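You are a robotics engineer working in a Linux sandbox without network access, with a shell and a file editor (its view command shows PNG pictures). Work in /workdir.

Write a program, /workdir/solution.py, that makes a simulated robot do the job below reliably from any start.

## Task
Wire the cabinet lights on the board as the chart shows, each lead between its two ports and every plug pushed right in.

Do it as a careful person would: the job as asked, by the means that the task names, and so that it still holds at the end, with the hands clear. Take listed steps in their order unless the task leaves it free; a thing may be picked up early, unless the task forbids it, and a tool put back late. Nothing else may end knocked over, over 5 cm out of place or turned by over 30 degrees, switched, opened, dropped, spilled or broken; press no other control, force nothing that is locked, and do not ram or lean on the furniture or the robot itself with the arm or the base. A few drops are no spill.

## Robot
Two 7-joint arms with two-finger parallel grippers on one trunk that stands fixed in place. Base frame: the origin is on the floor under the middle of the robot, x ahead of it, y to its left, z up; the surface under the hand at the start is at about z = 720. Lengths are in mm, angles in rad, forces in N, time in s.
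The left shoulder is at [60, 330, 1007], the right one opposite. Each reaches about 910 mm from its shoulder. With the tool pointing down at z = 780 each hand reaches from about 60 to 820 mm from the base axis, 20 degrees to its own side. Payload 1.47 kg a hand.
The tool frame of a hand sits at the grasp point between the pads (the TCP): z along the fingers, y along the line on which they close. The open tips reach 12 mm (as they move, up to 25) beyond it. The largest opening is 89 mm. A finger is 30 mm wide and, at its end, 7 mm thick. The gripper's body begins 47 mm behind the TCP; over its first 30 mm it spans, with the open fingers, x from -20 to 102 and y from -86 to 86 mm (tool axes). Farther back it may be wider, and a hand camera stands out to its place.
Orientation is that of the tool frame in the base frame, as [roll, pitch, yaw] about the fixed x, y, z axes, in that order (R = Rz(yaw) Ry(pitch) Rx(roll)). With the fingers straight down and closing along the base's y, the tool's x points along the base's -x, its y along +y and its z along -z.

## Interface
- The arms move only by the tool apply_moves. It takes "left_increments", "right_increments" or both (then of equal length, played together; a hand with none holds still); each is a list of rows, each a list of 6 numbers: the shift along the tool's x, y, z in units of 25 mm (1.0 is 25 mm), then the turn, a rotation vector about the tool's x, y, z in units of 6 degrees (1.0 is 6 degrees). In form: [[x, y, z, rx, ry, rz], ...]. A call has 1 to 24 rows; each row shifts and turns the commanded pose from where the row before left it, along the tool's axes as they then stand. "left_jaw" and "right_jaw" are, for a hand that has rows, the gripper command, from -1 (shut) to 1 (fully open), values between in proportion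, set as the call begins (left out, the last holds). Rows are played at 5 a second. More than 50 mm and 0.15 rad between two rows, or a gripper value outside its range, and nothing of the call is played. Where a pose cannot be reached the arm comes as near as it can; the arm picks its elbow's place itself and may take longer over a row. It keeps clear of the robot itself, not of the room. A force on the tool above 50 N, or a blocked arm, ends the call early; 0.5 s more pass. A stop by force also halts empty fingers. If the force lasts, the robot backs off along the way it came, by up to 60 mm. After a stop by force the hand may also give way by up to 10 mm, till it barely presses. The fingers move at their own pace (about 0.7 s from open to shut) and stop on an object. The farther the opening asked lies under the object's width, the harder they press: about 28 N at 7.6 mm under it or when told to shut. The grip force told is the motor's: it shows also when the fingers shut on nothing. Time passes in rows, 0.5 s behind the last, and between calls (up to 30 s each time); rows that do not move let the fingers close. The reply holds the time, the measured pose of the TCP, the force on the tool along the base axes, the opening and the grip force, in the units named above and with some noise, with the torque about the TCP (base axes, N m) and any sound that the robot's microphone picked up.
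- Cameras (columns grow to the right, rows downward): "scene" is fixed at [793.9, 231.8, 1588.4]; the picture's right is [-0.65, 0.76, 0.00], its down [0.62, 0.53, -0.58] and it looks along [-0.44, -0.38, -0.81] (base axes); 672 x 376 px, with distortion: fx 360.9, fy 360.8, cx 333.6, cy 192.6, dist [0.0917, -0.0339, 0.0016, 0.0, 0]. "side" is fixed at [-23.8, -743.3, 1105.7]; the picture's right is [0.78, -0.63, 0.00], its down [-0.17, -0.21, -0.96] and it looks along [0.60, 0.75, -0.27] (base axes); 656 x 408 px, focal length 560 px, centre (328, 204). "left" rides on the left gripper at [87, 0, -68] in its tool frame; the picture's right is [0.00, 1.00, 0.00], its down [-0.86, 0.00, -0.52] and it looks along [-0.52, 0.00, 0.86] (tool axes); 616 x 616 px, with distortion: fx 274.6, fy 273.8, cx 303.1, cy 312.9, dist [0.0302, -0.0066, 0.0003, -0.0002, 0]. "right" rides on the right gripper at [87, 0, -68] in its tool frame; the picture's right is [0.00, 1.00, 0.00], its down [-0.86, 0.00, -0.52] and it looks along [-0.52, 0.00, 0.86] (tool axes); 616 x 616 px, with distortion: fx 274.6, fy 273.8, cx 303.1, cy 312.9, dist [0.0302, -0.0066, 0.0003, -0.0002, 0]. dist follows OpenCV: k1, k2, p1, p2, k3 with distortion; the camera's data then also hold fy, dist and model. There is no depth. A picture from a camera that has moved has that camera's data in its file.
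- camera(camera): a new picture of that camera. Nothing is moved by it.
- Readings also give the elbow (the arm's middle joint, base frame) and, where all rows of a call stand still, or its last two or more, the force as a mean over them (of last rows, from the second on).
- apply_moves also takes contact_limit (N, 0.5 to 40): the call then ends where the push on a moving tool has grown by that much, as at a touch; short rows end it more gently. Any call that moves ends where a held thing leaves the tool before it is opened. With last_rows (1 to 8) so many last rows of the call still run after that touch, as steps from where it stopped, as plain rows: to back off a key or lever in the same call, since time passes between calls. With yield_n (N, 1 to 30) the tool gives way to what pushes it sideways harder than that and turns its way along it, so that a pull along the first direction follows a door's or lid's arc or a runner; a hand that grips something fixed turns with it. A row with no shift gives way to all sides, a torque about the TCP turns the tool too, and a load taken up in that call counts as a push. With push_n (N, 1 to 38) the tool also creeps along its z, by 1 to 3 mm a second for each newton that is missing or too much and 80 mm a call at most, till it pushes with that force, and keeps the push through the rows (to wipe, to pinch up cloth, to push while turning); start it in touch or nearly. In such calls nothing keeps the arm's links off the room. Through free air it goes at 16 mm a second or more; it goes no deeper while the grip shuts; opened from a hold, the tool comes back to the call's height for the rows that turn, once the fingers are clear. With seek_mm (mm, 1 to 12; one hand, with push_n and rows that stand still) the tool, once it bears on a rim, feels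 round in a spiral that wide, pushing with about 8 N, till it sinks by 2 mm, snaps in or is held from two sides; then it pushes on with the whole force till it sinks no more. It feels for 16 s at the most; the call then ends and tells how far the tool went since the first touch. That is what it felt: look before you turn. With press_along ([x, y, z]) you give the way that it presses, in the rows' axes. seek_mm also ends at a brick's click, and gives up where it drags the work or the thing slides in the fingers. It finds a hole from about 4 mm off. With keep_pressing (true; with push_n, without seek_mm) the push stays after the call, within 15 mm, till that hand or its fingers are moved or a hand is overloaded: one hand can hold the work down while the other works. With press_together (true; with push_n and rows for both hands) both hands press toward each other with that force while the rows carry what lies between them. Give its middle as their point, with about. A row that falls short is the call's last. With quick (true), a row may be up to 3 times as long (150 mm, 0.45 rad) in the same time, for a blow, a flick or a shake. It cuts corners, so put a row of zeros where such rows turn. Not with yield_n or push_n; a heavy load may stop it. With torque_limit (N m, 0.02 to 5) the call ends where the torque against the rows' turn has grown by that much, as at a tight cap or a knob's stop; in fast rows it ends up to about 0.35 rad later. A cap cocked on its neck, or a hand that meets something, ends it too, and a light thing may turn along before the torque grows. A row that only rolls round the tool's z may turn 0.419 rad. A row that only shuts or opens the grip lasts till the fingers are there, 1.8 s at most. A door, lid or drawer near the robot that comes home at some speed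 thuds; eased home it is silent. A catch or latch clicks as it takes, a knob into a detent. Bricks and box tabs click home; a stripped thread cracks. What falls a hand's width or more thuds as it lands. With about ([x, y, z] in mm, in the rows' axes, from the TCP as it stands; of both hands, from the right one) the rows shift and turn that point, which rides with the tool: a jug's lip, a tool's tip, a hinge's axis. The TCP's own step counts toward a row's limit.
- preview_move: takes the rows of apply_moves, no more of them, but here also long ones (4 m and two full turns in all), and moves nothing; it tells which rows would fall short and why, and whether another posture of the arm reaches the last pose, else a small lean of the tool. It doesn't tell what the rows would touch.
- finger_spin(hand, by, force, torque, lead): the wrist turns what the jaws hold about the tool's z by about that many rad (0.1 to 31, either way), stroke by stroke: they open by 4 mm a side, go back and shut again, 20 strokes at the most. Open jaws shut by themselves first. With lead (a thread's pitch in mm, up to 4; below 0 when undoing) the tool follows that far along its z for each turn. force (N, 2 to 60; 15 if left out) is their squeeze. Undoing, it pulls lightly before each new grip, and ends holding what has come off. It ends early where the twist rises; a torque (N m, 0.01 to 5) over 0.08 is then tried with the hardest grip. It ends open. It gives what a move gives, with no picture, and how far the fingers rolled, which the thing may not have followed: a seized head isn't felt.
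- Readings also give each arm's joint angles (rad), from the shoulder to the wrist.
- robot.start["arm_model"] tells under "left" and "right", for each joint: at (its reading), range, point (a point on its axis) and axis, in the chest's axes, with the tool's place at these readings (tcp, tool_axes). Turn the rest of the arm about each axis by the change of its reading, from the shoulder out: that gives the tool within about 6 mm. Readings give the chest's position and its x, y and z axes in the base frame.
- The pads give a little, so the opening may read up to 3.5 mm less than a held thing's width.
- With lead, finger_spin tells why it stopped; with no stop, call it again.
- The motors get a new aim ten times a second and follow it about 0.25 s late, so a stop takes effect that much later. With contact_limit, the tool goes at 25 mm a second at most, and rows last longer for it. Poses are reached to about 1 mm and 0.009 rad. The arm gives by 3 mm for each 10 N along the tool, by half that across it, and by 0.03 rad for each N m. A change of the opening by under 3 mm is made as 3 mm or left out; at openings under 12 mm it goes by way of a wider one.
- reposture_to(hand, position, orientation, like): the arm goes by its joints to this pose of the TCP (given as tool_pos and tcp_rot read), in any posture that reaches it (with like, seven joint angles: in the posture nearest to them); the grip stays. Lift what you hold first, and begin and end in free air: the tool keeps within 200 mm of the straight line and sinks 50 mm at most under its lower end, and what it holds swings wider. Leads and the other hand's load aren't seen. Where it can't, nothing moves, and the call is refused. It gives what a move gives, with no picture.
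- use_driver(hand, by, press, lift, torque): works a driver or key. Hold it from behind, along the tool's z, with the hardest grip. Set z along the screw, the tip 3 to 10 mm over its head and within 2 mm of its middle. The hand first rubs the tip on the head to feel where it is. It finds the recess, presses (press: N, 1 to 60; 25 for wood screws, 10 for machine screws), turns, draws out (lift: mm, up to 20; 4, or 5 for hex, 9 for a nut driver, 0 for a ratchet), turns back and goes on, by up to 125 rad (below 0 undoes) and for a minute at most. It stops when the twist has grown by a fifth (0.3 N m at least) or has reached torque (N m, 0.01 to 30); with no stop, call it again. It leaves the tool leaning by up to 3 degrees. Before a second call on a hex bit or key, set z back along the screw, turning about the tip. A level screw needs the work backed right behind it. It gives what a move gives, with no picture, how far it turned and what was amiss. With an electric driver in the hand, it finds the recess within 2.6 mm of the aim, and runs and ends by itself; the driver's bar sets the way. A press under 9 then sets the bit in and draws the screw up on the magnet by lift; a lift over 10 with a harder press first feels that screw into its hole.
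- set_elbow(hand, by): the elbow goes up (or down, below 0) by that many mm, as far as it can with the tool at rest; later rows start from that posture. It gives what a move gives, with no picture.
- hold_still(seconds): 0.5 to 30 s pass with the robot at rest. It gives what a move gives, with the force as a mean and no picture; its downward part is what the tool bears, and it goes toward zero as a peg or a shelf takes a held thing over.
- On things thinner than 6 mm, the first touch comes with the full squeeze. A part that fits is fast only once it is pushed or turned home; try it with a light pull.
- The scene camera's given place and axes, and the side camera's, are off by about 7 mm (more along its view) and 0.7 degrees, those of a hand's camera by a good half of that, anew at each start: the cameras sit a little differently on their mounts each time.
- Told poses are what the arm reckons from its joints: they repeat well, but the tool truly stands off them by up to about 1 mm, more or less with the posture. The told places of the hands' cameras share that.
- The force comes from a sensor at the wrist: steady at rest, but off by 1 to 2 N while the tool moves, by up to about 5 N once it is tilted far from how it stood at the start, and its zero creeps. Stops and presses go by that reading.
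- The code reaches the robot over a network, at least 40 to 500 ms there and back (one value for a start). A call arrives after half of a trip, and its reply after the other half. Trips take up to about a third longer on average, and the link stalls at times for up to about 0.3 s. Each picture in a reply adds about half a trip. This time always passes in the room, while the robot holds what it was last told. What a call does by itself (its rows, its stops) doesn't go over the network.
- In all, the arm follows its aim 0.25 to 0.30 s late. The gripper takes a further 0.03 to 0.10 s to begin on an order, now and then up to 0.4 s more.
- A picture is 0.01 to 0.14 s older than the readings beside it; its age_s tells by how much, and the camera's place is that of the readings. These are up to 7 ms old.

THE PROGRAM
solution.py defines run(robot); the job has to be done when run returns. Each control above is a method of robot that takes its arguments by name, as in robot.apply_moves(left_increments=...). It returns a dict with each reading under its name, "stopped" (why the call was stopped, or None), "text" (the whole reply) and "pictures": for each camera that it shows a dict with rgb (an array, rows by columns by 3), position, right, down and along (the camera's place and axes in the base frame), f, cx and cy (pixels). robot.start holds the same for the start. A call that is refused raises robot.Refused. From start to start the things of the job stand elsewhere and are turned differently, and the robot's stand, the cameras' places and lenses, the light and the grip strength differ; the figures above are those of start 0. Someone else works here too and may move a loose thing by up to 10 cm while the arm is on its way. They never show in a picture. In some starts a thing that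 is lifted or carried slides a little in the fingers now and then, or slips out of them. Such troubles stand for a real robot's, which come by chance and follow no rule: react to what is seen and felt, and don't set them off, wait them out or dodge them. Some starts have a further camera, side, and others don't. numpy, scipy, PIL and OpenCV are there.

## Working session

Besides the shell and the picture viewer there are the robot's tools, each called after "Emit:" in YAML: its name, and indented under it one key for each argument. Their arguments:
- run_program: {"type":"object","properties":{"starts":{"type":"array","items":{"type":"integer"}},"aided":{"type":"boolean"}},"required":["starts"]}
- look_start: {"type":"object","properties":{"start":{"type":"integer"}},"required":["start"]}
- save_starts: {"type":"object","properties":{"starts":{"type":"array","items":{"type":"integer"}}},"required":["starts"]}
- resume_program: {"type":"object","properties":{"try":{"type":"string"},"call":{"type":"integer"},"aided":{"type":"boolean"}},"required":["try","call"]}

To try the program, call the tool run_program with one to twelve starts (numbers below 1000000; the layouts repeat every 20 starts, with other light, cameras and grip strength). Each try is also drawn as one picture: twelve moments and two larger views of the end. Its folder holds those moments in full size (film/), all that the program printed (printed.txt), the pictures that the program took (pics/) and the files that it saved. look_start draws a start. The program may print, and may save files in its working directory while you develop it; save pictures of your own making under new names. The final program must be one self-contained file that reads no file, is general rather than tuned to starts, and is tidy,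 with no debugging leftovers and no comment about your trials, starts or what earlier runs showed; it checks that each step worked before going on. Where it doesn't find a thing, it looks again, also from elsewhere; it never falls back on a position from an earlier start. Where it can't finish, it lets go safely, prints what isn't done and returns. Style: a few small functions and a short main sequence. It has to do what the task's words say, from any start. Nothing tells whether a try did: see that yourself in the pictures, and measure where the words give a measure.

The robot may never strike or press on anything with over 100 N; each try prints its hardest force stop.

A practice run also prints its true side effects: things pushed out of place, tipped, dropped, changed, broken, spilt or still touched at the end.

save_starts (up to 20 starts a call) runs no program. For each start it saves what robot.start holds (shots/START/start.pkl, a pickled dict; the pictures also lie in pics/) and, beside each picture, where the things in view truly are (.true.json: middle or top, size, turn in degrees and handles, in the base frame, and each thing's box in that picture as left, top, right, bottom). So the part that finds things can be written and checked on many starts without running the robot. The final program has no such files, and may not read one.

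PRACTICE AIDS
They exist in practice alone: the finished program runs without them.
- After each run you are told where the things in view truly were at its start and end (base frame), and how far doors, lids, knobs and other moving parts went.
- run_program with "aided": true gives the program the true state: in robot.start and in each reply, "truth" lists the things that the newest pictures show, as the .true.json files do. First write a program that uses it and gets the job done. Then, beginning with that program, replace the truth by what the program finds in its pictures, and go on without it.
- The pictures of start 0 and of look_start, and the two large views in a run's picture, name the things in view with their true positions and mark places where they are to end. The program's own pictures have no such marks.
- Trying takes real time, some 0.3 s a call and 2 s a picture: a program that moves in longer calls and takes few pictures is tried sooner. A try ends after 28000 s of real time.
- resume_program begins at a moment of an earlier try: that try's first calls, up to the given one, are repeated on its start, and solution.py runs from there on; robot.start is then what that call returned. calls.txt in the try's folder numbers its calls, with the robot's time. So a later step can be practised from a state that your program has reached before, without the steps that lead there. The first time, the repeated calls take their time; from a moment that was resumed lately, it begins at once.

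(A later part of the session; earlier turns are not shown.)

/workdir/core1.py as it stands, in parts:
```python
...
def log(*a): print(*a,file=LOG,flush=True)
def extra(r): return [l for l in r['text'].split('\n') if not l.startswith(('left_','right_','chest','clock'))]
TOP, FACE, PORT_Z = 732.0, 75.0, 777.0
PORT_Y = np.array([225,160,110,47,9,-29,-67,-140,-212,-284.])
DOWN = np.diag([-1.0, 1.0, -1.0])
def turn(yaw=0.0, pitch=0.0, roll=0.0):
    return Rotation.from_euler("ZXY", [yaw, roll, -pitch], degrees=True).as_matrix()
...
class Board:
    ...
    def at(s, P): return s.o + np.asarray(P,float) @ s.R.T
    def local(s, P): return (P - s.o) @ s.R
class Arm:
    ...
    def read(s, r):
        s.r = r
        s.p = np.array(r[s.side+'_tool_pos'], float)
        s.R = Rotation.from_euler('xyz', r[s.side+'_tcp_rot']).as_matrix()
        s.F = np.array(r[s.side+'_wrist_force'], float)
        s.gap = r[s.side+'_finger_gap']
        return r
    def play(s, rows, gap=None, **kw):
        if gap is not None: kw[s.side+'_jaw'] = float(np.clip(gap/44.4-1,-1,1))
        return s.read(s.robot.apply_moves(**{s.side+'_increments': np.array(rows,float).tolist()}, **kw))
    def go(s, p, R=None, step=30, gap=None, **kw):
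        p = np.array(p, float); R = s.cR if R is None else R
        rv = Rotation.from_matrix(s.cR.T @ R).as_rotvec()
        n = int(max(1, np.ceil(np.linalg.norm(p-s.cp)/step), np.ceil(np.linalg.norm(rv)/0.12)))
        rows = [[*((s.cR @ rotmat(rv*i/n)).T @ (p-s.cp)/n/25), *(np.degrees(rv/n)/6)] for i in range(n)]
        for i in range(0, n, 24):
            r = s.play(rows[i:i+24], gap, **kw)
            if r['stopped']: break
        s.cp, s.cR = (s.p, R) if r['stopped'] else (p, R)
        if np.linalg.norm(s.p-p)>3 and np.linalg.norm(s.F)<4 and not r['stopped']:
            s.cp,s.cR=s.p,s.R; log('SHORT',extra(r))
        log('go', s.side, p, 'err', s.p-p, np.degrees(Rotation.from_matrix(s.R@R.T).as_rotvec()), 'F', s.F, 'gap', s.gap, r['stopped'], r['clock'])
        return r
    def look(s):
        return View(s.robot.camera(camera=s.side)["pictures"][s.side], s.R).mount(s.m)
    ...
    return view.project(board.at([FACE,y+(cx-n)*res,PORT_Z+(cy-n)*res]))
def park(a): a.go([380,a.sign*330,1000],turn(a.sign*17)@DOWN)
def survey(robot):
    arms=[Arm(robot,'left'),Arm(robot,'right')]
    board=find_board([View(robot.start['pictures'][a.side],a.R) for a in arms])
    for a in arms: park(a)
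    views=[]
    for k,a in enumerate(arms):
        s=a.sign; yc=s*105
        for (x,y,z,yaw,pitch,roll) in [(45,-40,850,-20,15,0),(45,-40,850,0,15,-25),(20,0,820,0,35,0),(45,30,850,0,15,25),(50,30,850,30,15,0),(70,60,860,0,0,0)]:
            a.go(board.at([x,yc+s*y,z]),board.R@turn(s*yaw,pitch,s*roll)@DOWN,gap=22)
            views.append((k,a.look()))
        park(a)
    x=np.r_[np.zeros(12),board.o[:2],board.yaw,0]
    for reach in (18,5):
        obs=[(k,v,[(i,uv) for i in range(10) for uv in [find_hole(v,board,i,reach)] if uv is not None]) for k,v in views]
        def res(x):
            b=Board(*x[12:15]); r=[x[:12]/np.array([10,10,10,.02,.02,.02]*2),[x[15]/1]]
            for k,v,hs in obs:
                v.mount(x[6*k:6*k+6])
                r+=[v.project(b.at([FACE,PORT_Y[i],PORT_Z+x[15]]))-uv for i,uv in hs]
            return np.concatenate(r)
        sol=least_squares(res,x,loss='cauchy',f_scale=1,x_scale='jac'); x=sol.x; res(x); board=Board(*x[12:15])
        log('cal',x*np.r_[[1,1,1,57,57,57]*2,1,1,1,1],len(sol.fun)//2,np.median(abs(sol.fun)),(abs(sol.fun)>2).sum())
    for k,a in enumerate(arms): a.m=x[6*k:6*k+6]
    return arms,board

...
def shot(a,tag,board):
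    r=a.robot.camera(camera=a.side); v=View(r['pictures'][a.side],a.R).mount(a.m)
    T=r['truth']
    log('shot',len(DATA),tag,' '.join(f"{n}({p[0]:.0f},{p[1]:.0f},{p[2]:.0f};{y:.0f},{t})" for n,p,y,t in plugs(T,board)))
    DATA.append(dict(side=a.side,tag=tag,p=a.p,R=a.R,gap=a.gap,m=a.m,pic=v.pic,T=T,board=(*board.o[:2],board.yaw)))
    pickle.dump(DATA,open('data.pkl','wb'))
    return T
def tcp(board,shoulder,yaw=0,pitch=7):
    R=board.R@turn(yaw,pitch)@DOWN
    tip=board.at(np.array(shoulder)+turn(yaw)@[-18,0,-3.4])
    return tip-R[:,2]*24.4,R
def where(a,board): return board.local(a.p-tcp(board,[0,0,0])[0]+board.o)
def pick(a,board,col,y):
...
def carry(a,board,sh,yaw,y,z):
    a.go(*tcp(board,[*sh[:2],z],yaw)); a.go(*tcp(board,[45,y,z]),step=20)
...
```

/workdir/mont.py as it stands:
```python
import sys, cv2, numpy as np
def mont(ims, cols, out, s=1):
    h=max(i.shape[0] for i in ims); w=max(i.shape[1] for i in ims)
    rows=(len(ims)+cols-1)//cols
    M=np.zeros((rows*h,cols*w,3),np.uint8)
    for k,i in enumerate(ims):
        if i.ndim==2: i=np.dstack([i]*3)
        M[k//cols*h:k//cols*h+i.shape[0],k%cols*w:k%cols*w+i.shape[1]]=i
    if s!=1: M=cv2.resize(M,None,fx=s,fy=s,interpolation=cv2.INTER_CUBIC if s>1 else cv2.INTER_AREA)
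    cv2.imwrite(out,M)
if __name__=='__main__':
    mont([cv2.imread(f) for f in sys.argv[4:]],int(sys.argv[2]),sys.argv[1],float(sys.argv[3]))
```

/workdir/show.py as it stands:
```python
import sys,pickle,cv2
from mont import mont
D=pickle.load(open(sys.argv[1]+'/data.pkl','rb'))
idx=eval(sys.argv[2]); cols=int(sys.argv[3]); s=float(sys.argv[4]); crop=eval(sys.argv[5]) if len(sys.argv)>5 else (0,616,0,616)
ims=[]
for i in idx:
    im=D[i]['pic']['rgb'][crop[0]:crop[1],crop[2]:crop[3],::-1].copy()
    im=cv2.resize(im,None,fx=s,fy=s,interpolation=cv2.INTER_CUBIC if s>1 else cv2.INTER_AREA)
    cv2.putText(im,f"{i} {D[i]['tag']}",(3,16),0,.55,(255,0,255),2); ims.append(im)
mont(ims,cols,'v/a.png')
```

View /workdir/runs/005_start0/film.png

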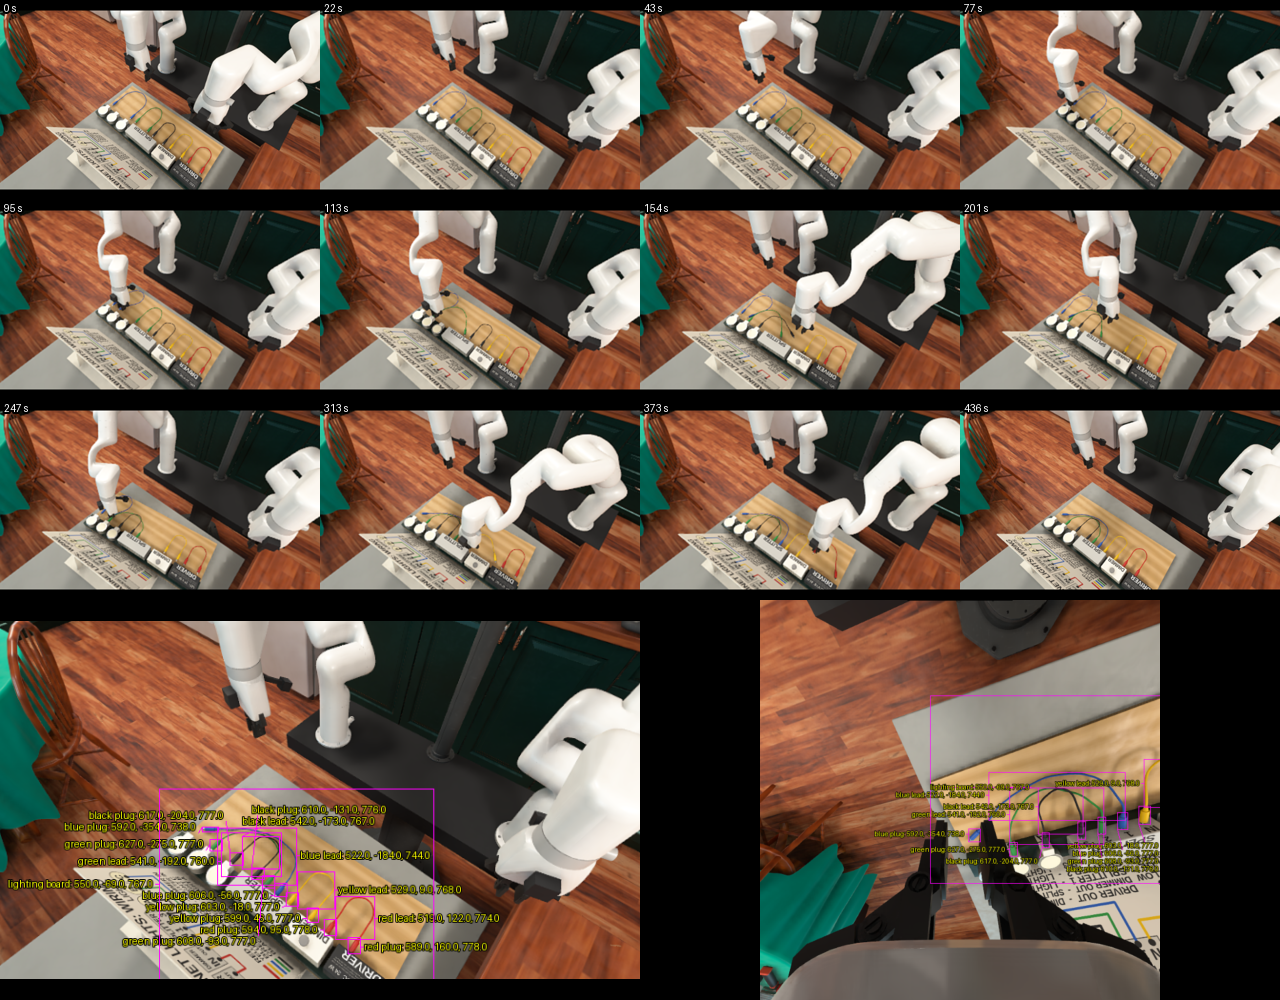

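```bash
cd /workdir; python3 - <<'E'
s=open('core1.py').read()
s=s.replace("def extra(r): return [l for l in r['text'].split('\\n') if not l.startswith(('left_','right_','chest','clock'))]","def extra(r): return [l for l in r['text'].split('\\n') if not l.startswith(('left_','right_','chest','clock')) and 'joints allow' not in l]")
s=s.replace("    def look(s):","""    def settle(s,p,R,like=(-0.5,0.6,0.9,2.0,-0.5,1.0,-2.4)):
        r=s.read(s.robot.reposture_to(hand=s.side,position=[float(v) for v in p],orientation=Rotation.from_matrix(R).as_euler('xyz').tolist(),like=list(like)))
        s.cp,s.cR=np.array(p,float),R
        log('settle',s.side,s.cp,s.p-p,r[s.side+'_joint angles'],r[s.side+'_elbow'],r['clock'],extra(r))
    def look(s):""")
s=s.replace("def park(a): a.go([380,a.sign*330,1000],turn(a.sign*17)@DOWN)","def park(a,board): a.go(board.at([-50,a.sign*280,980]),board.R@turn(a.sign*10,10)@DOWN)")
s=s.replace("    for a in arms: park(a)\n","    for a in arms: a.settle(board.at([-50,a.sign*280,980]),board.R@turn(a.sign*10,10)@DOWN)\n").replace("        park(a)\n","        park(a,board)\n")
s=s.replace("'gap', s.gap, r['stopped'], r['clock'])","'gap', s.gap, (r['stopped'] or '')[:70], r['clock'], np.array(r[s.side+'_joint angles']))")
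s+='''
def hold(h,board,y,x=-125):
    R=board.R@turn(h.sign*10,0,-h.sign*10)@DOWN
    h.go(board.at([x,y,830]),R,gap=0); h.go(board.at([x,y,766]),R)
    h.go(board.at([x,y,745]),R,step=3,contact_limit=5)
    r=h.play([[0]*6]*8,push_n=38,keep_pressing=True); log('HOLD',board.local(h.p),h.F,r['clock'],extra(r))
def unhold(h,board):
    h.cp=h.p; h.go(h.p+[0,0,80]); park(h,board)
'''
open('core1.py','w').write(s)
E
cat core1.py > solution.py; cat >> solution.py <<'E'
def run(robot):
    (L,R),board=survey(robot)
    for a,h,col,y0,y,yh in((R,L,'blue',-305,-284,-20),(L,R,'red',235,160,-30)):
        sh,yaw=pick(a,board,col,y0); carry(a,board,sh,yaw,y,790)
        a.go(*tcp(board,[58,y,777.3])); hold(h,board,yh); shot(a,'before',board)
        for x in list(np.arange(64,100,1.5))+list(np.arange(-1,-30,-1.5)):
            if x<0: x=top+x*1.5
            elif -a.F[0]>36: continue
            else: top=x
            r=a.go(*tcp(board,[x,y,777.3])); h.read(r)
            log('   at',x,where(a,board),a.F,np.array(r[a.side+'_moment'])*10,'h',board.local(h.p),h.F,extra(r))
            if x==top and -a.F[0]>36: shot(a,'pushed',board)
            if where(a,board)[0]<64 and x<top: break
        shot(a,'pulled',board)
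        a.go(*tcp(board,[45,y,777.3])); unhold(h,board)
        a.play([[0]*6],gap=24); a.go(*tcp(board,[50,y,850])); shot(a,'dropped',board); park(a,board)
E
```

```text
(no output)
```

Emit:
run_program:
  starts: [0,1,10]
  aided: true

```text
start 0: the program ran to its end; ended at 185 s after 158 calls; force stops 1, the hardest at 56 N; side effects: none; picture: runs/006_start0/film.png
truly, at the start (base frame, mm): red lead middle [420.0, 201.0, 735.0]; red plug middle [492.0, 237.0, 738.0], turned -89.0 degrees; red plug middle [493.0, 167.0, 738.0], turned -89.0 degrees; yellow lead middle [422.0, 91.0, 735.0]; yellow plug middle [494.0, 127.0, 738.0], turned -89.0 degrees; yellow plug middle [495.0, 57.0, 738.0], turned -89.0 degrees; blue lead middle [396.0, -300.0, 735.0]; blue plug middle [501.0, -223.0, 738.0], turned -89.0 degrees; blue plug middle [503.0, -373.0, 738.0], turned -89.0 degrees; green lead middle [410.0, -140.0, 735.0]; green plug middle [498.0, -93.0, 738.0], turned -89.0 degrees; green plug middle [500.0, -183.0, 738.0], turned -89.0 degrees; black lead middle [424.0, -19.0, 735.0]; black plug middle [496.0, 17.0, 738.0], turned -89.0 degrees; black plug middle [497.0, -53.0, 738.0], turned -89.0 degrees; lighting board middle [470.0, -69.0, 767.0], turned -89.0 degrees
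truly, at the end (base frame, mm): red lead middle [436.0, 153.0, 736.0]; red plug middle [497.0, 230.0, 738.0], turned -56.0 degrees; red plug middle [508.0, 95.0, 738.0], turned -103.0 degrees; yellow lead middle [425.0, 92.0, 735.0]; yellow plug middle [497.0, 129.0, 738.0], turned -89.0 degrees; yellow plug middle [499.0, 59.0, 738.0], turned -88.0 degrees; blue lead middle [403.0, -295.0, 735.0]; blue plug middle [508.0, -221.0, 738.0], turned -88.0 degrees; blue plug middle [508.0, -348.0, 738.0], turned -76.0 degrees; green lead middle [416.0, -138.0, 735.0]; green plug middle [504.0, -91.0, 738.0], turned -88.0 degrees; green plug middle [507.0, -181.0, 738.0], turned -88.0 degrees; black lead middle [429.0, -18.0, 735.0]; black plug middle [500.0, 19.0, 738.0], turned -88.0 degrees; black plug middle [503.0, -51.0, 738.0], turned -88.0 degrees; lighting board middle [476.0, -67.0, 767.0], turned -88.0 degrees

start 1: the program ran to its end; ended at 176 s after 158 calls; force stops 0; side effects: none; picture: runs/006_start1/film.png
truly, at the start (base frame, mm): red lead middle [604.0, 192.0, 735.0]; red plug middle [678.0, 223.0, 738.0], turned -93.0 degrees; red plug middle [674.0, 153.0, 738.0], turned -93.0 degrees; yellow lead middle [597.0, 82.0, 735.0]; yellow plug middle [672.0, 113.0, 738.0], turned -93.0 degrees; yellow plug middle [668.0, 43.0, 738.0], turned -93.0 degrees; blue lead middle [542.0, -305.0, 735.0]; blue plug middle [652.0, -237.0, 738.0], turned -93.0 degrees; blue plug middle [643.0, -386.0, 738.0], turned -93.0 degrees; green lead middle [567.0, -146.0, 735.0]; green plug middle [659.0, -107.0, 738.0], turned -93.0 degrees; green plug middle [654.0, -197.0, 738.0], turned -93.0 degrees; black lead middle [591.0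, -28.0, 735.0]; black plug middle [665.0, 3.0, 738.0], turned -93.0 degrees; black plug middle [661.0, -67.0, 738.0], turned -93.0 degrees; lighting board middle [633.0, -80.0, 767.0], turned -93.0 degrees
truly, at the end (base frame, mm): red lead middle [620.0, 141.0, 736.0]; red plug middle [692.0, 208.0, 738.0], turned -65.0 degrees; red plug middle [683.0, 74.0, 738.0], turned -109.0 degrees; yellow lead middle [610.0, 79.0, 735.0]; yellow plug middle [684.0, 110.0, 738.0], turned -93.0 degrees; yellow plug middle [681.0, 40.0, 738.0], turned -93.0 degrees; blue lead middle [554.0, -306.0, 735.0]; blue plug middle [667.0, -240.0, 738.0], turned -93.0 degrees; blue plug middle [653.0, -368.0, 738.0], turned -82.0 degrees; green lead middle [582.0, -150.0, 735.0]; green plug middle [674.0, -110.0, 738.0], turned -93.0 degrees; green plug middle [669.0, -200.0, 738.0], turned -93.0 degrees; black lead middle [605.0, -31.0, 735.0]; black plug middle [679.0, 0.0, 738.0], turned -93.0 degrees; black plug middle [676.0, -70.0, 738.0], turned -93.0 degrees; lighting board middle [648.0, -84.0, 767.0], turned -93.0 degrees

start 10: the program ran to its end; ended at 207 s after 157 calls; force stops 1, the hardest at 77 N; side effects: none; picture: runs/006_start10/film.png
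truly, at the start (base frame, mm): red lead middle [407.0, 162.0, 735.0]; red plug middle [482.0, 193.0, 738.0], turned -94.0 degrees; red plug middle [477.0, 123.0, 738.0], turned -93.0 degrees; yellow lead middle [400.0, 53.0, 735.0]; yellow plug middle [475.0, 83.0, 738.0], turned -94.0 degrees; yellow plug middle [470.0, 13.0, 738.0], turned -93.0 degrees; blue lead middle [343.0, -335.0, 735.0]; blue plug middle [453.0, -267.0, 738.0], turned -94.0 degrees; blue plug middle [444.0, -416.0, 738.0], turned -94.0 degrees; green lead middle [369.0, -176.0, 735.0]; green plug middle [461.0, -137.0, 738.0], turned -94.0 degrees; green plug middle [456.0, -227.0, 738.0], turned -94.0 degrees; black lead middle [394.0, -57.0, 735.0]; black plug middle [468.0, -27.0, 738.0], turned -94.0 degrees; black plug middle [464.0, -97.0, 738.0], turned -93.0 degrees; lighting board middle [436.0, -110.0, 767.0], turned -94.0 degrees
truly, at the end (base frame, mm): red lead middle [423.0, 115.0, 736.0]; red plug middle [495.0, 182.0, 738.0], turned -64.0 degrees; red plug middle [486.0, 48.0, 738.0], turned -111.0 degrees; yellow lead middle [411.0, 52.0, 735.0]; yellow plug middle [486.0, 82.0, 738.0], turned -94.0 degrees; yellow plug middle [481.0, 12.0, 738.0], turned -94.0 degrees; blue lead middle [352.0, -331.0, 735.0]; blue plug middle [464.0, -267.0, 738.0], turned -94.0 degrees; blue plug middle [452.0, -394.0, 738.0], turned -82.0 degrees; green lead middle [380.0, -176.0, 735.0]; green plug middle [472.0, -138.0, 738.0], turned -94.0 degrees; green plug middle [467.0, -227.0, 738.0], turned -94.0 degrees; black lead middle [405.0, -58.0, 735.0]; black plug middle [479.0, -28.0, 738.0], turned -94.0 degrees; black plug middle [475.0, -98.0, 738.0], turned -94.0 degrees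; lighting board middle [447.0, -111.0, 767.0], turned -94.0 degrees
```

```bash
cd /workdir; for R in runs/006_start0; do grep -E 'settle|HOLD|SHORT|   at|^gap|pushed|pulled|dropped' $R/log.txt | cut -c1-250; done
```

```text
settle left [421. 211. 980.] [-0.1 -0.5  0.1] [0.401, -0.426, -0.033, 2.457, -0.126, 0.963, -2.532] [-7.0, 359.9, 1295.0] 1.7 []
settle right [ 421. -349.  980.] [0.6 0.  0. ] [0.255, -0.529, -0.265, 2.524, -0.197, 0.967, -2.854] [-36.8, -370.0, 1285.0] 3.9 []
gap 12.4
HOLD [-125.2  -20.   756.4] [-12.4  18.3  35.1] 62.4 []
   at 64.0 [  63.6 -283.7  777.9] [-0.9 -0.5  0.4] [ 0.7 -1.4  0.1] h [-125.1  -20.   756.4] [-12.3  18.2  34.8] []
   at 65.5 [  65.5 -283.1  777.6] [-0.5 -0.4  0.1] [ 0.6 -0.8  0.1] h [-125.1  -20.   756.4] [-12.6  18.2  35. ] []
   at 67.0 [  67.1 -283.8  777.2] [-0.8 -0.1  0.1] [ 0.2 -1.1  0.1] h [-125.1  -20.1  756.4] [-12.2  18.1  34.6] []
   at 68.5 [  68.8 -284.5  777.5] [ 0.5 -5.7 -1. ] [-3.7 -1.  -2.7] h [-125.1  -20.1  756.4] [-11.6  17.6  34.4] []
   at 70.0 [  68.9 -284.7  777.5] [-2.2 -3.5  0.1] [ 0.1  0.2 -0.7] h [-125.   -20.1  756.4] [-12.4  17.8  34.7] []
   at 71.5 [  70.3 -284.7  777.3] [-4.1 -3.6  2.6] [-0.1  0.  -0.7] h [-125.   -20.1  756.4] [-11.3  16.5  33.6] []
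   at 73.0 [  70.5 -284.7  777.4] [-5.6 -3.8  2.3] [-0.2  0.3 -0.8] h [-125.   -20.1  756.4] [-10.9  16.5  33.9] []
   at 74.5 [  71.2 -284.8  777.3] [-8.2 -3.9  4.9] [-0.4  0.2 -0.9] h [-125.   -20.1  756.4] [-10.8  16.3  33.3] []
   at 76.0 [  72.6 -284.9  777.6] [-9.8 -4.5  5.3] [-0.7 -0.1 -1.1] h [-125.   -20.2  756.4] [-10.5  16.2  32.9] []
   at 77.5 [  73.  -284.9  777.6] [-12.9  -3.7   7. ] [-0.7  0.3 -0.9] h [-124.9  -20.2  756.4] [-10.3  16.1  33.4] []
   at 79.0 [  73.3 -284.8  777. ] [-14.7  -4.1   7.7] [-1.2  0.6 -1.1] h [-124.9  -20.2  756.4] [-10.6  16.2  33.2] []
   at 80.5 [  74.1 -284.6  777.3] [-17.1  -4.2   7.1] [-1.1  1.  -1. ] h [-124.9  -20.2  756.4] [-11.4  16.9  35.5] []
   at 82.0 [  74.4 -284.7  777.2] [-18.6  -3.3   8. ] [-0.9  1.1 -0.8] h [-124.8  -20.1  756.4] [-11.1  17.   35. ] []
   at 83.5 [  74.8 -284.7  777. ] [-20.8  -4.3   9.1] [-1.1  1.2 -1. ] h [-124.8  -20.1  756.4] [-10.9  16.7  34.8] []
   at 85.0 [  75.8 -284.8  776.5] [-22.2  -4.2   9.7] [-0.9  1.7 -0.9] h [-124.7  -20.1  756.4] [-11.   16.9  34.6] []
   at 86.5 [  76.7 -284.8  775.9] [-22.6  -4.2   8.7] [-0.6  2.8 -0.7] h [-124.7  -20.2  756.4] [-11.   16.8  35.4] []
   at 88.0 [  84.9 -284.8  775.3] [-7.6 -3.3  1. ] [-0.6  1.2 -0.5] h [-119.8  -22.8  756.7] [-4.3 13.4 34.3] []
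   at 89.5 [  84.9 -284.8  775.3] [-10.3  -4.2   2.4] [-0.4  0.9 -0.6] h [-119.8  -22.9  756.7] [-4.1 13.5 34.2] []
   at 91.0 [  85.  -284.8  775.4] [-13.4  -4.3   4.1] [-0.3  0.9 -0.7] h [-119.7  -22.9  756.7] [-4.  13.7 33.7] []
   at 92.5 [  85.1 -284.8  775.4] [-16.7  -4.4   5.9] [-0.3  1.1 -0.7] h [-119.7  -22.9  756.7] [-4.5 14.4 36. ] []
   at 94.0 [  85.2 -284.8  775.5] [-19.8  -4.5   7.4] [-0.4  1.7 -0.8] h [-119.7  -22.9  756.7] [-4.3 14.2 35.9] []
   at 95.5 [  85.4 -284.8  775.5] [-23.2  -4.5   8.8] [-0.4  2.2 -0.7] h [-119.7  -22.9  756.7] [-4.4 14.2 35.5] []
   at 97.0 [  85.9 -284.8  775.3] [-25.6  -4.5   9.5] [-0.5  3.3 -0.8] h [-119.6  -23.   756.7] [-4.1 14.2 35.6] []
   at 98.5 [  86.9 -284.8  774.7] [-26.4  -5.3   8.5] [-0.7  3.6 -1. ] h [-119.6  -23.   756.7] [-3.8 14.1 35.4] []
   at 97.0 [  86.9 -284.8  774.7] [-23.8  -5.2   7.2] [-0.7  3.6 -0.9] h [-119.5  -23.   756.7] [-4.  14.2 35.5] []
   at 94.75 [  86.9 -284.8  774.6] [-18.9  -4.3   4.4] [-0.7  3.3 -0.7] h [-119.5  -23.   756.7] [-4.  14.2 35.5] []
   at 92.5 [  86.9 -284.8  774.5] [-12.1  -4.    1.4] [-0.6  2.7 -0.7] h [-119.5  -23.1  756.7] [-4.5 14.3 35.9] []
   at 90.25 [  86.8 -284.9  774.4] [-6.6 -3.1 -1. ] [-0.4  2.2 -0.6] h [-119.5  -23.1  756.7] [-4.5 14.3 36. ] []
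   at 88.0 [  86.8 -284.9  774.3] [-3.3 -3.  -2.6] [-0.6  1.6 -0.5] h [-119.4  -23.1  756.7] [-4.6 14.5 36.3] []
   at 85.75 [  86.6 -284.9  774.2] [ 3.3 -2.6 -5.7] [-0.2  1.2 -0.5] h [-119.4  -23.1  756.7] [-5.2 14.7 36.7] []
   at 83.5 [  86.6 -285.2  774. ] [  9.9  -1.3 -10.8] [-0.1  0.9 -0.3] h [-119.4  -23.2  756.7] [-5.3 14.4 36.5] []
   at 81.25 [  84.4 -284.9  774.6] [ 7.4 -2.2 -8.6] [-0.9  0.2 -0.7] h [-119.4  -23.2  756.7] [-4.7 14.2 36.1] []
   at 79.0 [  80.  -283.8  777. ] [-0.4 -0.1  0. ] [ 0.1 -0.6  0. ] h [-119.4  -23.2  756.7] [-4.4 14.2 36. ] []
   at 76.75 [  77.9 -283.2  777.2] [-0.5 -0.1  0.3] [ 0.2 -0.8  0. ] h [-119.4  -23.2  756.7] [-4.8 14.3 36.1] []
   at 74.5 [  75.1 -283.2  777.4] [-0.4 -0.6  0. ] [ 0.9 -0.6  0.2] h [-119.4  -23.2  756.7] [-4.3 14.2 35.9] []
   at 72.25 [  73.4 -283.2  777.4] [-0.1 -0.5  0. ] [ 0.7 -0.2  0.1] h [-119.4  -23.2  756.7] [-5.  14.8 37.2] []
   at 70.0 [  70.8 -283.7  777.2] [ 0.  -0.2  0.2] [ 0.3 -0.1  0.1] h [-119.4  -23.3  756.7] [-4.4 14.2 36.6] []
   at 67.75 [  67.8 -283.6  777. ] [-0.2 -0.4 -0.1] [ 0.5 -0.4  0.1] h [-119.4  -23.3  756.7] [-4.5 14.  36.1] []
   at 65.5 [  66.1 -283.5  777.6] [-0.4 -0.5  0.4] [ 0.8 -0.7  0. ] h [-119.4  -23.3  756.7] [-4.8 14.2 36. ] []
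   at 63.25 [  64.6 -283.8  777.3] [-0.2 -0.5  0.4] [ 0.6 -0.3  0.1] h [-119.4  -23.3  756.7] [-4.2 13.8 35.7] []
   at 61.0 [  61.8 -283.6  777.2] [-0.4 -0.6  0.3] [ 0.9 -0.6  0.1] h [-119.4  -23.3  756.7] [-4.3 13.8 35.8] []
shot 4 pulled red(29,303,738;1,90) red(30,233,738;1,90) yel(30,194,738;1,90) yel(32,124,738;1,90) blu(36,-157,738;1,90) blu(43,-284,778;0,95) gre(34,-26,738;1,90) gre(35,-117,738;1,90) bla(32,84,738;1,90) bla(34,14,738;1,90)
SHORT []
shot 5 dropped red(29,303,738;1,90) red(30,233,738;1,90) yel(30,194,738;1,90) yel(32,124,738;1,90) blu(36,-157,738;1,90) blu(33,-285,738;13,90) gre(34,-26,738;1,90) gre(35,-117,738;1,90) bla(32,84,738;1,90) bla(34,14,738;1,90)
gap 12.4
HOLD [-124.8  -30.1  757.2] [ 0.3 -0.3 -0.2] 134.3 ['stops so far: 1, the hardest at 56 N', 'stopped in row 4 (right hand): the force on the tool passed its limit at 56 N (the readings are from after the stop); the commanded pose is now the measured 
   at 64.0 [ 64.2 160.5 777.1] [ 0.1  0.1 -0.1] [-0.2  0.2  0. ] h [-124.7  -29.9  757. ] [-1.7 -1.8  4.4] ['stops so far: 1, the hardest at 56 N']
   at 65.5 [ 65.6 160.4 777.2] [0.1 0.3 0.1] [-0.6  0.2 -0.1] h [-124.7  -29.9  757. ] [-1.6 -1.9  4.5] ['stops so far: 1, the hardest at 56 N']
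   at 67.0 [ 66.9 160.3 777.1] [0.  0.1 0.1] [-0.2  0.   0. ] h [-124.7  -29.9  757. ] [-1.5 -1.9  4.5] ['stops so far: 1, the hardest at 56 N']
   at 68.5 [ 69.2 160.9 777.3] [0.1 0.1 0.2] [-0.2  0.1 -0.1] h [-124.7  -29.9  757. ] [-1.6 -2.   4.6] ['stops so far: 1, the hardest at 56 N']
   at 70.0 [ 70.3 160.9 777. ] [-0.1  0.   0. ] [-0.1 -0.1  0. ] h [-124.7  -29.9  757. ] [-1.5 -2.   4.3] ['stops so far: 1, the hardest at 56 N']
   at 71.5 [ 71.7 160.6 776.8] [0.1 0.1 0.1] [-0.2  0.1 -0.1] h [-124.7  -29.9  757. ] [-1.5 -1.9  4.4] ['stops so far: 1, the hardest at 56 N']
   at 73.0 [ 72.2 158.7 777.5] [-1.9 -1.9  0.9] [-0.4  0.2 -0.5] h [-124.7  -29.9  757. ] [-1.1 -1.7  4. ] ['stops so far: 1, the hardest at 56 N']
   at 74.5 [ 72.6 158.8 777.5] [-3.5 -2.1  1. ] [-0.5  0.5 -0.6] h [-124.7  -29.9  757. ] [-1.2 -1.7  4.2] ['stops so far: 1, the hardest at 56 N']
   at 76.0 [ 73.4 159.  777.4] [-5.6 -1.5  2.2] [-0.4  0.7 -0.4] h [-124.7  -29.9  757. ] [-1.2 -1.7  4. ] ['stops so far: 1, the hardest at 56 N']
   at 77.5 [ 74.1 158.9 777.7] [-7.4 -0.7  2.9] [-0.2  1.  -0.2] h [-124.6  -29.9  757. ] [-1.  -1.7  3.9] ['stops so far: 1, the hardest at 56 N']
   at 79.0 [ 74.4 158.9 777.8] [-9.6 -0.8  3.6] [ 0.   1.  -0.1] h [-124.6  -29.9  757. ] [-0.8 -1.7  3.9] ['stops so far: 1, the hardest at 56 N']
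   at 80.5 [ 75.4 158.9 777.8] [-11.2  -0.3   4.3] [0.  1.4 0. ] h [-124.6  -29.9  757. ] [-0.7 -1.6  3.6] ['stops so far: 1, the hardest at 56 N']
   at 82.0 [ 75.8 158.9 777.6] [-13.2  -0.2   5.4] [0.1 1.2 0. ] h [-124.6  -29.9  757. ] [-0.4 -1.3  2.9] ['stops so far: 1, the hardest at 56 N']
   at 83.5 [ 76.2 159.  777.6] [-15.4   0.4   6.3] [0.1 1.6 0.3] h [-124.6  -29.9  757. ] [-0.4 -1.5  3.3] ['stops so far: 1, the hardest at 56 N']
   at 85.0 [ 76.9 158.9 777.3] [-18.   1.   7.] [0.4 1.7 0.4] h [-124.6  -29.9  757. ] [-0.1 -1.4  2.9] ['stops so far: 1, the hardest at 56 N']
   at 86.5 [ 77.5 158.9 777.1] [-19.7   1.    8.2] [-0.3  1.9  0.3] h [-124.6  -29.9  757. ] [ 0.  -1.4  2.8] ['stops so far: 1, the hardest at 56 N']
   at 88.0 [ 78.1 159.  776.7] [-22.1   1.5   9. ] [0.  2.3 0.4] h [-124.5  -30.   757. ] [ 0.2 -1.3  2.8] ['stops so far: 1, the hardest at 56 N']
   at 89.5 [ 78.3 158.9 776.7] [-23.7   1.7   9.9] [0.4 2.1 0.6] h [-124.5  -29.9  757. ] [ 0.7 -1.1  2.3] ['stops so far: 1, the hardest at 56 N']
   at 91.0 [ 85.6 159.7 776.6] [-11.5   0.9   4.5] [0.1 1.6 0.2] h [-123.9  -29.7  756.9] [ 2.2 -0.1  1.8] ['stops so far: 1, the hardest at 56 N']
   at 92.5 [ 85.7 159.6 776.6] [-13.8   1.2   4.9] [0.  1.6 0.4] h [-124.1  -29.8  756.9] [2.3 0.  1.8] ['stops so far: 1, the hardest at 56 N']
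   at 94.0 [ 85.8 159.6 776.7] [-16.4   1.7   6.1] [0.4 2.1 0.6] h [-124.3  -29.9  756.9] [ 2.3 -0.1  1.8] ['stops so far: 1, the hardest at 56 N']
   at 95.5 [ 86.8 159.6 776.5] [-19.8   2.    8.1] [0.2 2.1 0.6] h [-124.4  -29.9  756.9] [ 2.3 -0.1  1.8] ['stops so far: 1, the hardest at 56 N']
   at 97.0 [ 87.9 159.6 776.6] [-18.8   1.5   6.3] [0.4 2.4 0.5] h [-124.4  -29.9  756.9] [ 2.  -0.3  2.5] ['stops so far: 1, the hardest at 56 N']
   at 98.5 [ 89.3 159.6 776.5] [-18.7   1.8   6.4] [0.  2.6 0.4] h [-124.5  -30.   757. ] [ 2.1 -0.2  2.2] ['heard: snap', 'stops so far: 1, the hardest at 56 N']
   at 97.0 [ 89.7 159.5 776.4] [-17.8   2.3   7.7] [0.4 2.4 0.6] h [-124.5  -30.   757. ] [ 2.1 -0.1  2.2] ['stops so far: 1, the hardest at 56 N']
   at 94.75 [ 89.7 159.6 776.4] [-10.5   0.6   2.9] [-0.1  2.5  0.1] h [-124.5  -30.   757. ] [ 1.6 -0.2  2.8] ['stops so far: 1, the hardest at 56 N']
   at 92.5 [ 89.7 159.6 776.3] [-7.5 -0.3  1.7] [-0.1  2.6  0. ] h [-124.5  -30.   757. ] [ 1.6 -0.2  2.9] ['stops so far: 1, the hardest at 56 N']
   at 90.25 [ 89.6 159.6 776.3] [-3.2 -0.5 -0.3] [-0.2  2.1 -0.1] h [-124.5  -30.   757. ] [ 1.2 -0.3  3.3] ['stops so far: 1, the hardest at 56 N']
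   at 88.0 [ 89.4 159.7 776.2] [ 2.4 -2.5 -3.4] [-0.5  1.2 -0.6] h [-124.5  -30.   757. ] [ 0.9 -0.5  3.6] ['stops so far: 1, the hardest at 56 N']
   at 85.75 [ 89.3 159.7 776.1] [ 5.6 -3.  -4.5] [-0.8  0.9 -0.7] h [-124.5  -30.   757. ] [ 0.7 -0.4  3.9] ['stops so far: 1, the hardest at 56 N']
   at 83.5 [ 89.2 159.7 776. ] [ 9.5 -3.1 -6.6] [-0.8  0.1 -0.8] h [-124.5  -30.   757. ] [ 0.4 -0.6  4.5] ['stops so far: 1, the hardest at 56 N']
   at 81.25 [ 86.1 160.7 776.1] [ 9.8 -2.6 -6.6] [-0.5  0.1 -0.6] h [-126.2  -30.2  757. ] [-3.2 -1.1  7. ] ['stops so far: 1, the hardest at 56 N']
   at 79.0 [ 86.  160.8 776. ] [14.5 -3.4 -9.1] [-0.8 -0.1 -0.9] h [-126.2  -30.2  757. ] [-3.6 -1.2  7.2] ['stops so far: 1, the hardest at 56 N']
   at 76.75 [ 84.6 161.1 776.1] [15.4 -3.  -9.3] [-0.4 -0.3 -0.7] h [-126.7  -30.2  757. ] [-4.9 -1.3  8.5] ['stops so far: 1, the hardest at 56 N']
   at 74.5 [ 82.3 162.1 776.2] [13.7 -1.6 -8.2] [-0.4 -0.2 -0.5] h [-128.   -30.3  757.1] [-7.6 -1.7 10.9] ['stops so far: 1, the hardest at 56 N']
   at 72.25 [ 82.1 162.3 776.1] [ 18.   -2.1 -10.2] [ 0.  -0.8 -0.6] h [-128.   -30.3  757.1] [-7.9 -1.6 10.9] ['stops so far: 1, the hardest at 56 N']
   at 70.0 [ 78.9 162.5 775.9] [16.8 -2.2 -9.8] [-0.4 -0.8 -0.6] h [-128.3  -30.3  757.1] [-8.5 -1.6 11.2] ['stops so far: 1, the hardest at 56 N']
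   at 67.75 [ 69.5 160.4 777.6] [-0.3  0.  -0.1] [-0.1 -0.4 -0.1] h [-128.3  -30.3  757.1] [-7.3 -1.4  9.8] ['heard: pop', 'stops so far: 1, the hardest at 56 N']
   at 65.5 [ 66.9 160.5 777.1] [ 0.2 -0.2  0. ] [0.2 0.3 0. ] h [-128.3  -30.3  757.1] [-7.3 -1.4 10. ] ['stops so far: 1, the hardest at 56 N']
   at 63.25 [ 64.4 160.7 777.1] [0.  0.1 0.1] [-0.2  0.  -0.1] h [-128.3  -30.3  757.1] [-7.5 -1.3 10.1] ['stops so far: 1, the hardest at 56 N']
   at 61.0 [ 62.  160.3 777.5] [-0.1  0.2  0.3] [-0.2  0.  -0.1] h [-128.3  -30.3  757.1] [-7.2 -1.3  9.8] ['stops so far: 1, the hardest at 56 N']
shot 10 pulled red(32,301,738;44,90) red(45,160,777;0,93) yel(31,197,738;0,90) yel(32,127,738;1,90) blu(36,-154,738;1,90) blu(33,-281,738;13,90) gre(34,-23,738;1,90) gre(35,-114,738;1,90) bla(32,87,738;1,90) bla(34,17,738;1,90)
SHORT ['stops so far: 1, the hardest at 56 N']
shot 11 dropped red(33,298,738;33,90) red(42,162,738;-14,90) yel(31,197,738;0,90) yel(32,127,738;1,90) blu(36,-154,738;1,90) blu(33,-281,738;13,90) gre(34,-23,738;1,90) gre(35,-114,738;1,90) bla(32,87,738;1,90) bla(34,17,738;1,90)
```

```bash
cd /workdir; cat > prof.py <<'E'
import sys,re
for R in sys.argv[1:]:
    print(R)
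    for l in open(R+'/log.txt'):
        if l.startswith('HOLD'): print('\n'+l[:110])
        if l.startswith('   at'):
            n=[float(x) for x in re.findall(r'-?\d+\.\d*',l)]
            ev=re.findall(r'heard: (\w+)',l)
            print(f"{n[0]:.0f}:{n[1]:.1f}/{n[3]-777:.1f}({-n[4]:.0f},{n[5]:.0f},{n[6]:.0f}){ev[0].upper() if ev else ''}",end=' ')
    print()
E
python3 prof.py runs/006_start1 runs/006_start10; grep -E 'pulled|dropped' runs/006_start{1,10}/log.txt | cut -c1-270; grep -B3 HOLD runs/006_start10/log.txt | cut -c1-330;  python3 show.py runs/005_start0 '[13,14,15,20,21,27,33,39,45,51,57,63]' 6 2 '(200,380,230,390)'
```

```text
runs/006_start1

HOLD [-124.9  -20.6  757. ] [-14.8  19.9  34.7] 59.9 []

64:63.0/1.0(-0,0,-0) 66:65.5/0.2(0,0,-0) 67:66.7/-0.2(0,0,-0) 68:68.6/0.0(0,-0,0) 70:69.3/0.1(3,-1,1) 72:70.2/0.0(5,-0,2) 73:70.6/0.0(6,-0,2) 74:71.4/0.1(8,-1,4) 76:72.3/0.0(10,-0,4) 78:72.7/0.0(12,0,5) 79:73.2/0.3(15,-1,6) 80:73.7/0.3(17,-0,7) 82:74.3/0.2(20,-0,8) 84:81.1/0.0(6,-0,2) 85:81.2/0.0(10,0,4) 86:81.3/0.1(14,-0,6) 88:81.4/0.2(18,0,8) 90:81.6/0.3(22,0,9) 91:85.7/0.0(16,-0,7)SNAP 92:85.9/0.0(18,0,8) 94:86.0/0.0(21,-0,9) 96:86.3/-0.1(24,-0,10) 97:86.4/0.1(29,0,12) 98:93.9/-0.1(14,-0,6) 97:93.8/-0.2(10,-0,5) 95:93.7/-0.3(5,-0,2) 92:93.5/-0.4(-2,-1,-2) 90:93.4/-0.5(-8,-1,-4) 88:93.0/-0.9(-14,-1,-6) 86:92.0/-1.1(-15,-1,-7) 84:87.7/-0.9(-6,-1,-3) 81:82.2/-0.6(-0,0,-0)POP 79:80.1/-0.2(-0,0,-1) 77:77.3/-0.3(-0,0,-0) 74:75.3/0.1(-0,0,-1) 72:73.3/0.3(-0,0,-0) 70:70.9/0.2(-0,0,-0) 68:68.9/-0.1(-0,-0,-0) 66:66.0/0.3(-0,0,-0) 63:64.4/0.2(0,0,-0) 61:61.1/0.0(-0,0,-0) 
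HOLD [-125.3  -29.8  756.3] [-17.2 -12.3  35.9] 127.6 []

64:64.6/1.0(0,0,-0) 66:66.0/0.4(0,0,-0) 67:67.4/0.9(0,0,-0) 68:69.5/0.7(-0,0,-0) 70:70.8/0.9(-0,0,-0) 72:72.1/0.6(0,0,-0) 73:74.1/0.5(0,1,-1) 74:74.6/0.2(1,2,-2) 76:76.2/0.2(2,3,-1) 78:77.0/0.2(3,3,-0) 79:77.9/0.1(5,4,-0) 80:78.8/0.3(7,4,1) 82:79.3/0.3(9,4,1) 84:80.7/0.2(9,5,1) 85:82.8/0.4(9,5,1)SNAP 86:83.6/0.3(9,5,1) 88:84.0/0.3(12,6,2) 90:84.1/0.4(15,7,3) 91:84.5/0.5(21,9,6) 92:84.7/0.5(23,10,7) 94:92.3/0.2(6,2,-0) 96:92.4/0.2(11,3,2) 97:92.5/0.3(14,4,3) 98:92.6/0.3(17,5,4) 97:92.6/0.3(14,4,3) 95:92.5/0.2(8,3,1) 92:92.4/0.1(2,0,-2) 90:92.2/-0.1(-3,-1,-3) 88:92.0/-0.2(-9,-3,-5) 86:89.8/-0.4(-9,-4,-5) 84:86.9/-0.1(-5,-2,-4) 81:82.3/0.8(0,0,-0)POP 79:80.7/0.9(-0,0,-0) 77:77.8/1.1(-0,0,-0) 74:76.1/1.2(-0,0,-0) 72:73.5/0.8(-0,0,-0) 70:71.3/0.5(0,0,-0) 68:69.4/1.0(-0,0,-0) 66:66.9/1.5(0,0,-0) 63:64.1/0.3(-0,0,-0) 61:62.2/1.2(-0,0,-0) 
runs/006_start10

HOLD [-125.4  -20.9  756.5] [-9.7 19.8 35.9] 67.4 []

64:62.6/0.5(-0,0,0) 66:64.8/0.4(-0,0,0) 67:66.7/0.5(-0,-0,-0) 68:67.6/1.0(-0,0,-0) 70:69.2/0.1(1,-2,-1) 72:70.3/0.1(2,-2,-1) 73:70.9/-0.1(3,-2,0) 74:72.0/0.0(4,-2,1) 76:73.0/0.3(6,-2,1) 78:73.6/0.0(8,-2,3) 79:74.4/0.4(10,-2,4) 80:74.7/0.4(12,-2,5) 82:76.8/0.3(11,-2,4) 84:78.6/0.3(11,-2,4)SNAP 85:79.1/0.1(13,-2,5) 86:79.2/0.1(16,-2,6) 88:79.4/0.1(21,-2,8) 90:79.6/0.1(23,-3,9) 91:80.1/0.2(25,-3,11) 92:88.6/-0.1(8,-3,2) 94:88.7/-0.1(12,-3,5) 96:88.8/0.0(16,-2,6) 97:88.9/0.0(18,-3,8) 98:89.0/0.1(23,-3,10) 97:89.0/0.0(18,-3,7) 95:89.0/0.0(15,-4,6) 92:88.9/-0.1(9,-4,3) 90:88.8/-0.2(4,-3,1) 88:88.7/-0.3(-2,-3,-2) 86:88.6/-0.4(-7,-2,-4) 84:87.9/-0.8(-11,-2,-6) 81:85.3/-0.9(-11,-2,-8) 79:78.6/0.6(-0,0,0)POP 77:76.8/0.0(-0,-0,0) 74:74.7/0.2(-0,0,0) 72:72.8/0.4(-1,-0,1) 70:69.6/0.7(-0,0,-0) 68:68.5/1.0(-0,-0,0) 66:65.1/0.3(0,-0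,0) 63:64.0/1.0(-0,0,0) 
HOLD [-125.1  -30.1  756.6] [-3.5 -2.4 10.5] 148.4 ['stops so far: 1, the hardest at 77 N', 'stopped in row 2 
64:64.3/1.0(-0,0,-1) 66:65.8/1.1(0,0,-1) 67:67.0/1.0(0,0,-1) 68:69.0/1.2(0,0,-1) 70:69.7/1.2(-0,0,-1) 72:71.3/1.4(-0,0,-1) 73:72.8/1.2(2,0,-0) 74:74.1/1.1(3,0,-0) 76:74.6/1.2(5,1,0) 78:75.3/1.3(6,1,1) 79:75.9/1.4(7,2,2) 80:76.6/1.1(9,2,2) 82:77.3/0.9(10,2,3) 84:80.5/1.0(8,2,2)SNAP 85:81.2/1.1(9,2,2) 86:81.2/1.1(12,2,4) 88:81.4/1.1(15,3,5) 90:81.7/0.9(19,4,7) 91:81.9/0.6(20,4,7) 92:82.3/0.4(22,5,8) 94:90.1/-0.2(11,4,4) 96:90.1/-0.1(12,3,3) 97:90.2/-0.1(15,5,4) 98:90.3/0.0(18,4,6) 97:90.3/-0.1(15,4,4) 95:90.2/-0.1(10,3,2) 92:90.2/-0.2(8,2,1) 90:90.1/-0.3(3,1,-1) 88:89.9/-0.4(-2,-0,-4) 86:89.8/-0.5(-7,-1,-7) 84:88.6/-0.3(-9,-2,-8) 81:82.3/-0.3(-1,-0,-4)POP 79:79.9/1.3(-0,-0,-1) 77:77.3/1.2(-0,-0,-1) 74:75.2/0.9(-0,-0,-1) 72:72.9/1.1(-0,-0,-1) 70:71.2/1.2(-0,-0,-1) 68:68.8/0.8(-0,0,-1) 66:66.5/1.0(-0,0,-1) 63:64.2/1.2(-0,0,-1) 61:61.9/1.5(-0,0,-1) 
runs/006_start1/log.txt:shot 4 pulled red(30,304,738;1,90) red(32,234,738;1,90) yel(32,194,738;1,90) yel(34,124,738;1,90) blu(40,-156,738;1,90) blu(44,-284,777;0,92) gre(37,-26,738;1,90) gre(39,-116,738;1,90) bla(35,84,738;1,90) bla(36,14,738;1,90)
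runs/006_start1/log.txt:shot 5 dropped red(30,304,738;1,90) red(32,234,738;1,90) yel(32,194,738;1,90) yel(34,124,738;1,90) blu(40,-156,738;1,90) blu(34,-285,738;12,90) gre(37,-26,738;1,90) gre(39,-116,738;1,90) bla(35,84,738;1,90) bla(36,14,738;1,90)
runs/006_start1/log.txt:shot 10 pulled red(43,295,738;45,90) red(46,158,778;0,91) yel(41,193,738;0,90) yel(42,123,738;0,90) blu(43,-157,738;0,90) blu(36,-286,738;11,90) gre(43,-27,738;0,90) gre(43,-117,738;0,90) bla(42,83,738;0,90) bla(43,13,738;0,90)
runs/006_start1/log.txt:shot 11 dropped red(44,291,738;28,90) red(42,157,738;-16,90) yel(41,193,738;0,90) yel(42,123,738;0,90) blu(43,-157,738;0,90) blu(36,-286,738;11,90) gre(43,-27,738;0,90) gre(43,-117,738;0,90) bla(42,83,738;0,90) bla(43,13,738;0,90)
runs/006_start10/log.txt:shot 4 pulled red(28,303,738;1,90) red(30,233,738;1,90) yel(30,193,738;1,90) yel(32,123,738;1,90) blu(37,-157,738;1,90) blu(48,-284,778;1,92) gre(34,-28,738;1,90) gre(36,-117,738;1,90) bla(32,82,738;1,90) bla(34,12,738;1,90)
runs/006_start10/log.txt:shot 5 dropped red(28,303,738;1,90) red(30,233,738;1,90) yel(30,193,738;1,90) yel(32,123,738;1,90) blu(37,-157,738;1,90) blu(34,-284,738;13,90) gre(34,-28,738;1,90) gre(36,-117,738;1,90) bla(32,82,738;1,90) bla(34,12,738;1,90)
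runs/006_start10/log.txt:shot 10 pulled red(41,297,738;44,90) red(45,159,777;0,94) yel(39,194,738;0,90) yel(40,124,738;0,90) blu(40,-156,738;0,90) blu(36,-283,738;12,90) gre(39,-26,738;0,90) gre(40,-115,738;0,90) bla(39,84,738;0,90) bla(40,14,738;0,90)
runs/006_start10/log.txt:shot 11 dropped red(42,295,738;30,90) red(41,160,738;-17,90) yel(39,194,738;0,90) yel(39,124,738;0,90) blu(40,-156,738;0,90) blu(36,-283,738;12,90) gre(39,-26,738;0,90) gre(40,-115,738;0,90) bla(39,84,738;0,90) bla(40,14,738;0,90)
go left [ 308.4 -121.2  830. ] err [-0.1 -0.8  0.2] [ 0.1 -0.1  0.2] F [ 0.4 -0.4 -0.4] gap 0.0  61.5 [ 1.2  0.3 -0.2  2.2  0.2  0.5 -2.1]
go left [ 308.4 -121.2  766. ] err [-0.4 -0.7  0.4] [ 0.  -0.1  0.1] F [ 0.5 -0.4 -0.2] gap 0.0  63.0 [ 1.2  0.4 -0.1  2.2  0.3  0.4 -2.2]
go left [ 308.4 -121.2  745. ] err [-0.5 -0.6 11.7] [ 0.  -0.1  0.1] F [ 0.4 -0.3 -0.2] gap 0.0 stopped in row 5 (left hand): the force on the tool changed by as much 64.9 [ 1.2  0.4 -0.1  2.2  0.3  0.4 -2.2]
HOLD [-125.4  -20.9  756.5] [-9.7 19.8 35.9] 67.4 []
--
go right [ 307.7 -131.2  830. ] err [-0.8 -0.4 -1. ] [ 0.  -0.   0.1] F [0.1 0.  0.2] gap 0.0  143.9 [ 1.4 -0.5 -0.9  2.9 -0.5  0.5 -2. ]
go right [ 307.7 -131.2  766. ] err [-0.9 -0.  -0.3] [0.  0.2 0.3] F [0.3 0.3 0.6] gap 0.0  145.4 [ 1.8 -0.2 -1.2  2.9 -0.2  0.2 -2.2]
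go right [ 307.7 -131.2  745. ] err [-0.6 -0.2 11.4] [-0.9  0.4  0.1] F [-7.2 -4.  13.2] gap 0.0 stopped in row 5 (right hand): the force on the tool changed by as muc 147.2 [ 2.  -0.1 -1.4  2.9 -0.1  0.2 -2.3]
HOLD [-125.1  -30.1  756.6] [-3.5 -2.4 10.5] 148.4 ['stops so far: 1, the hardest at 77 N', 'stopped in row 2 (right hand): the force on the tool passed its limit at 77 N (the readings are from after the stop); the commanded pose is now the measured one']
```

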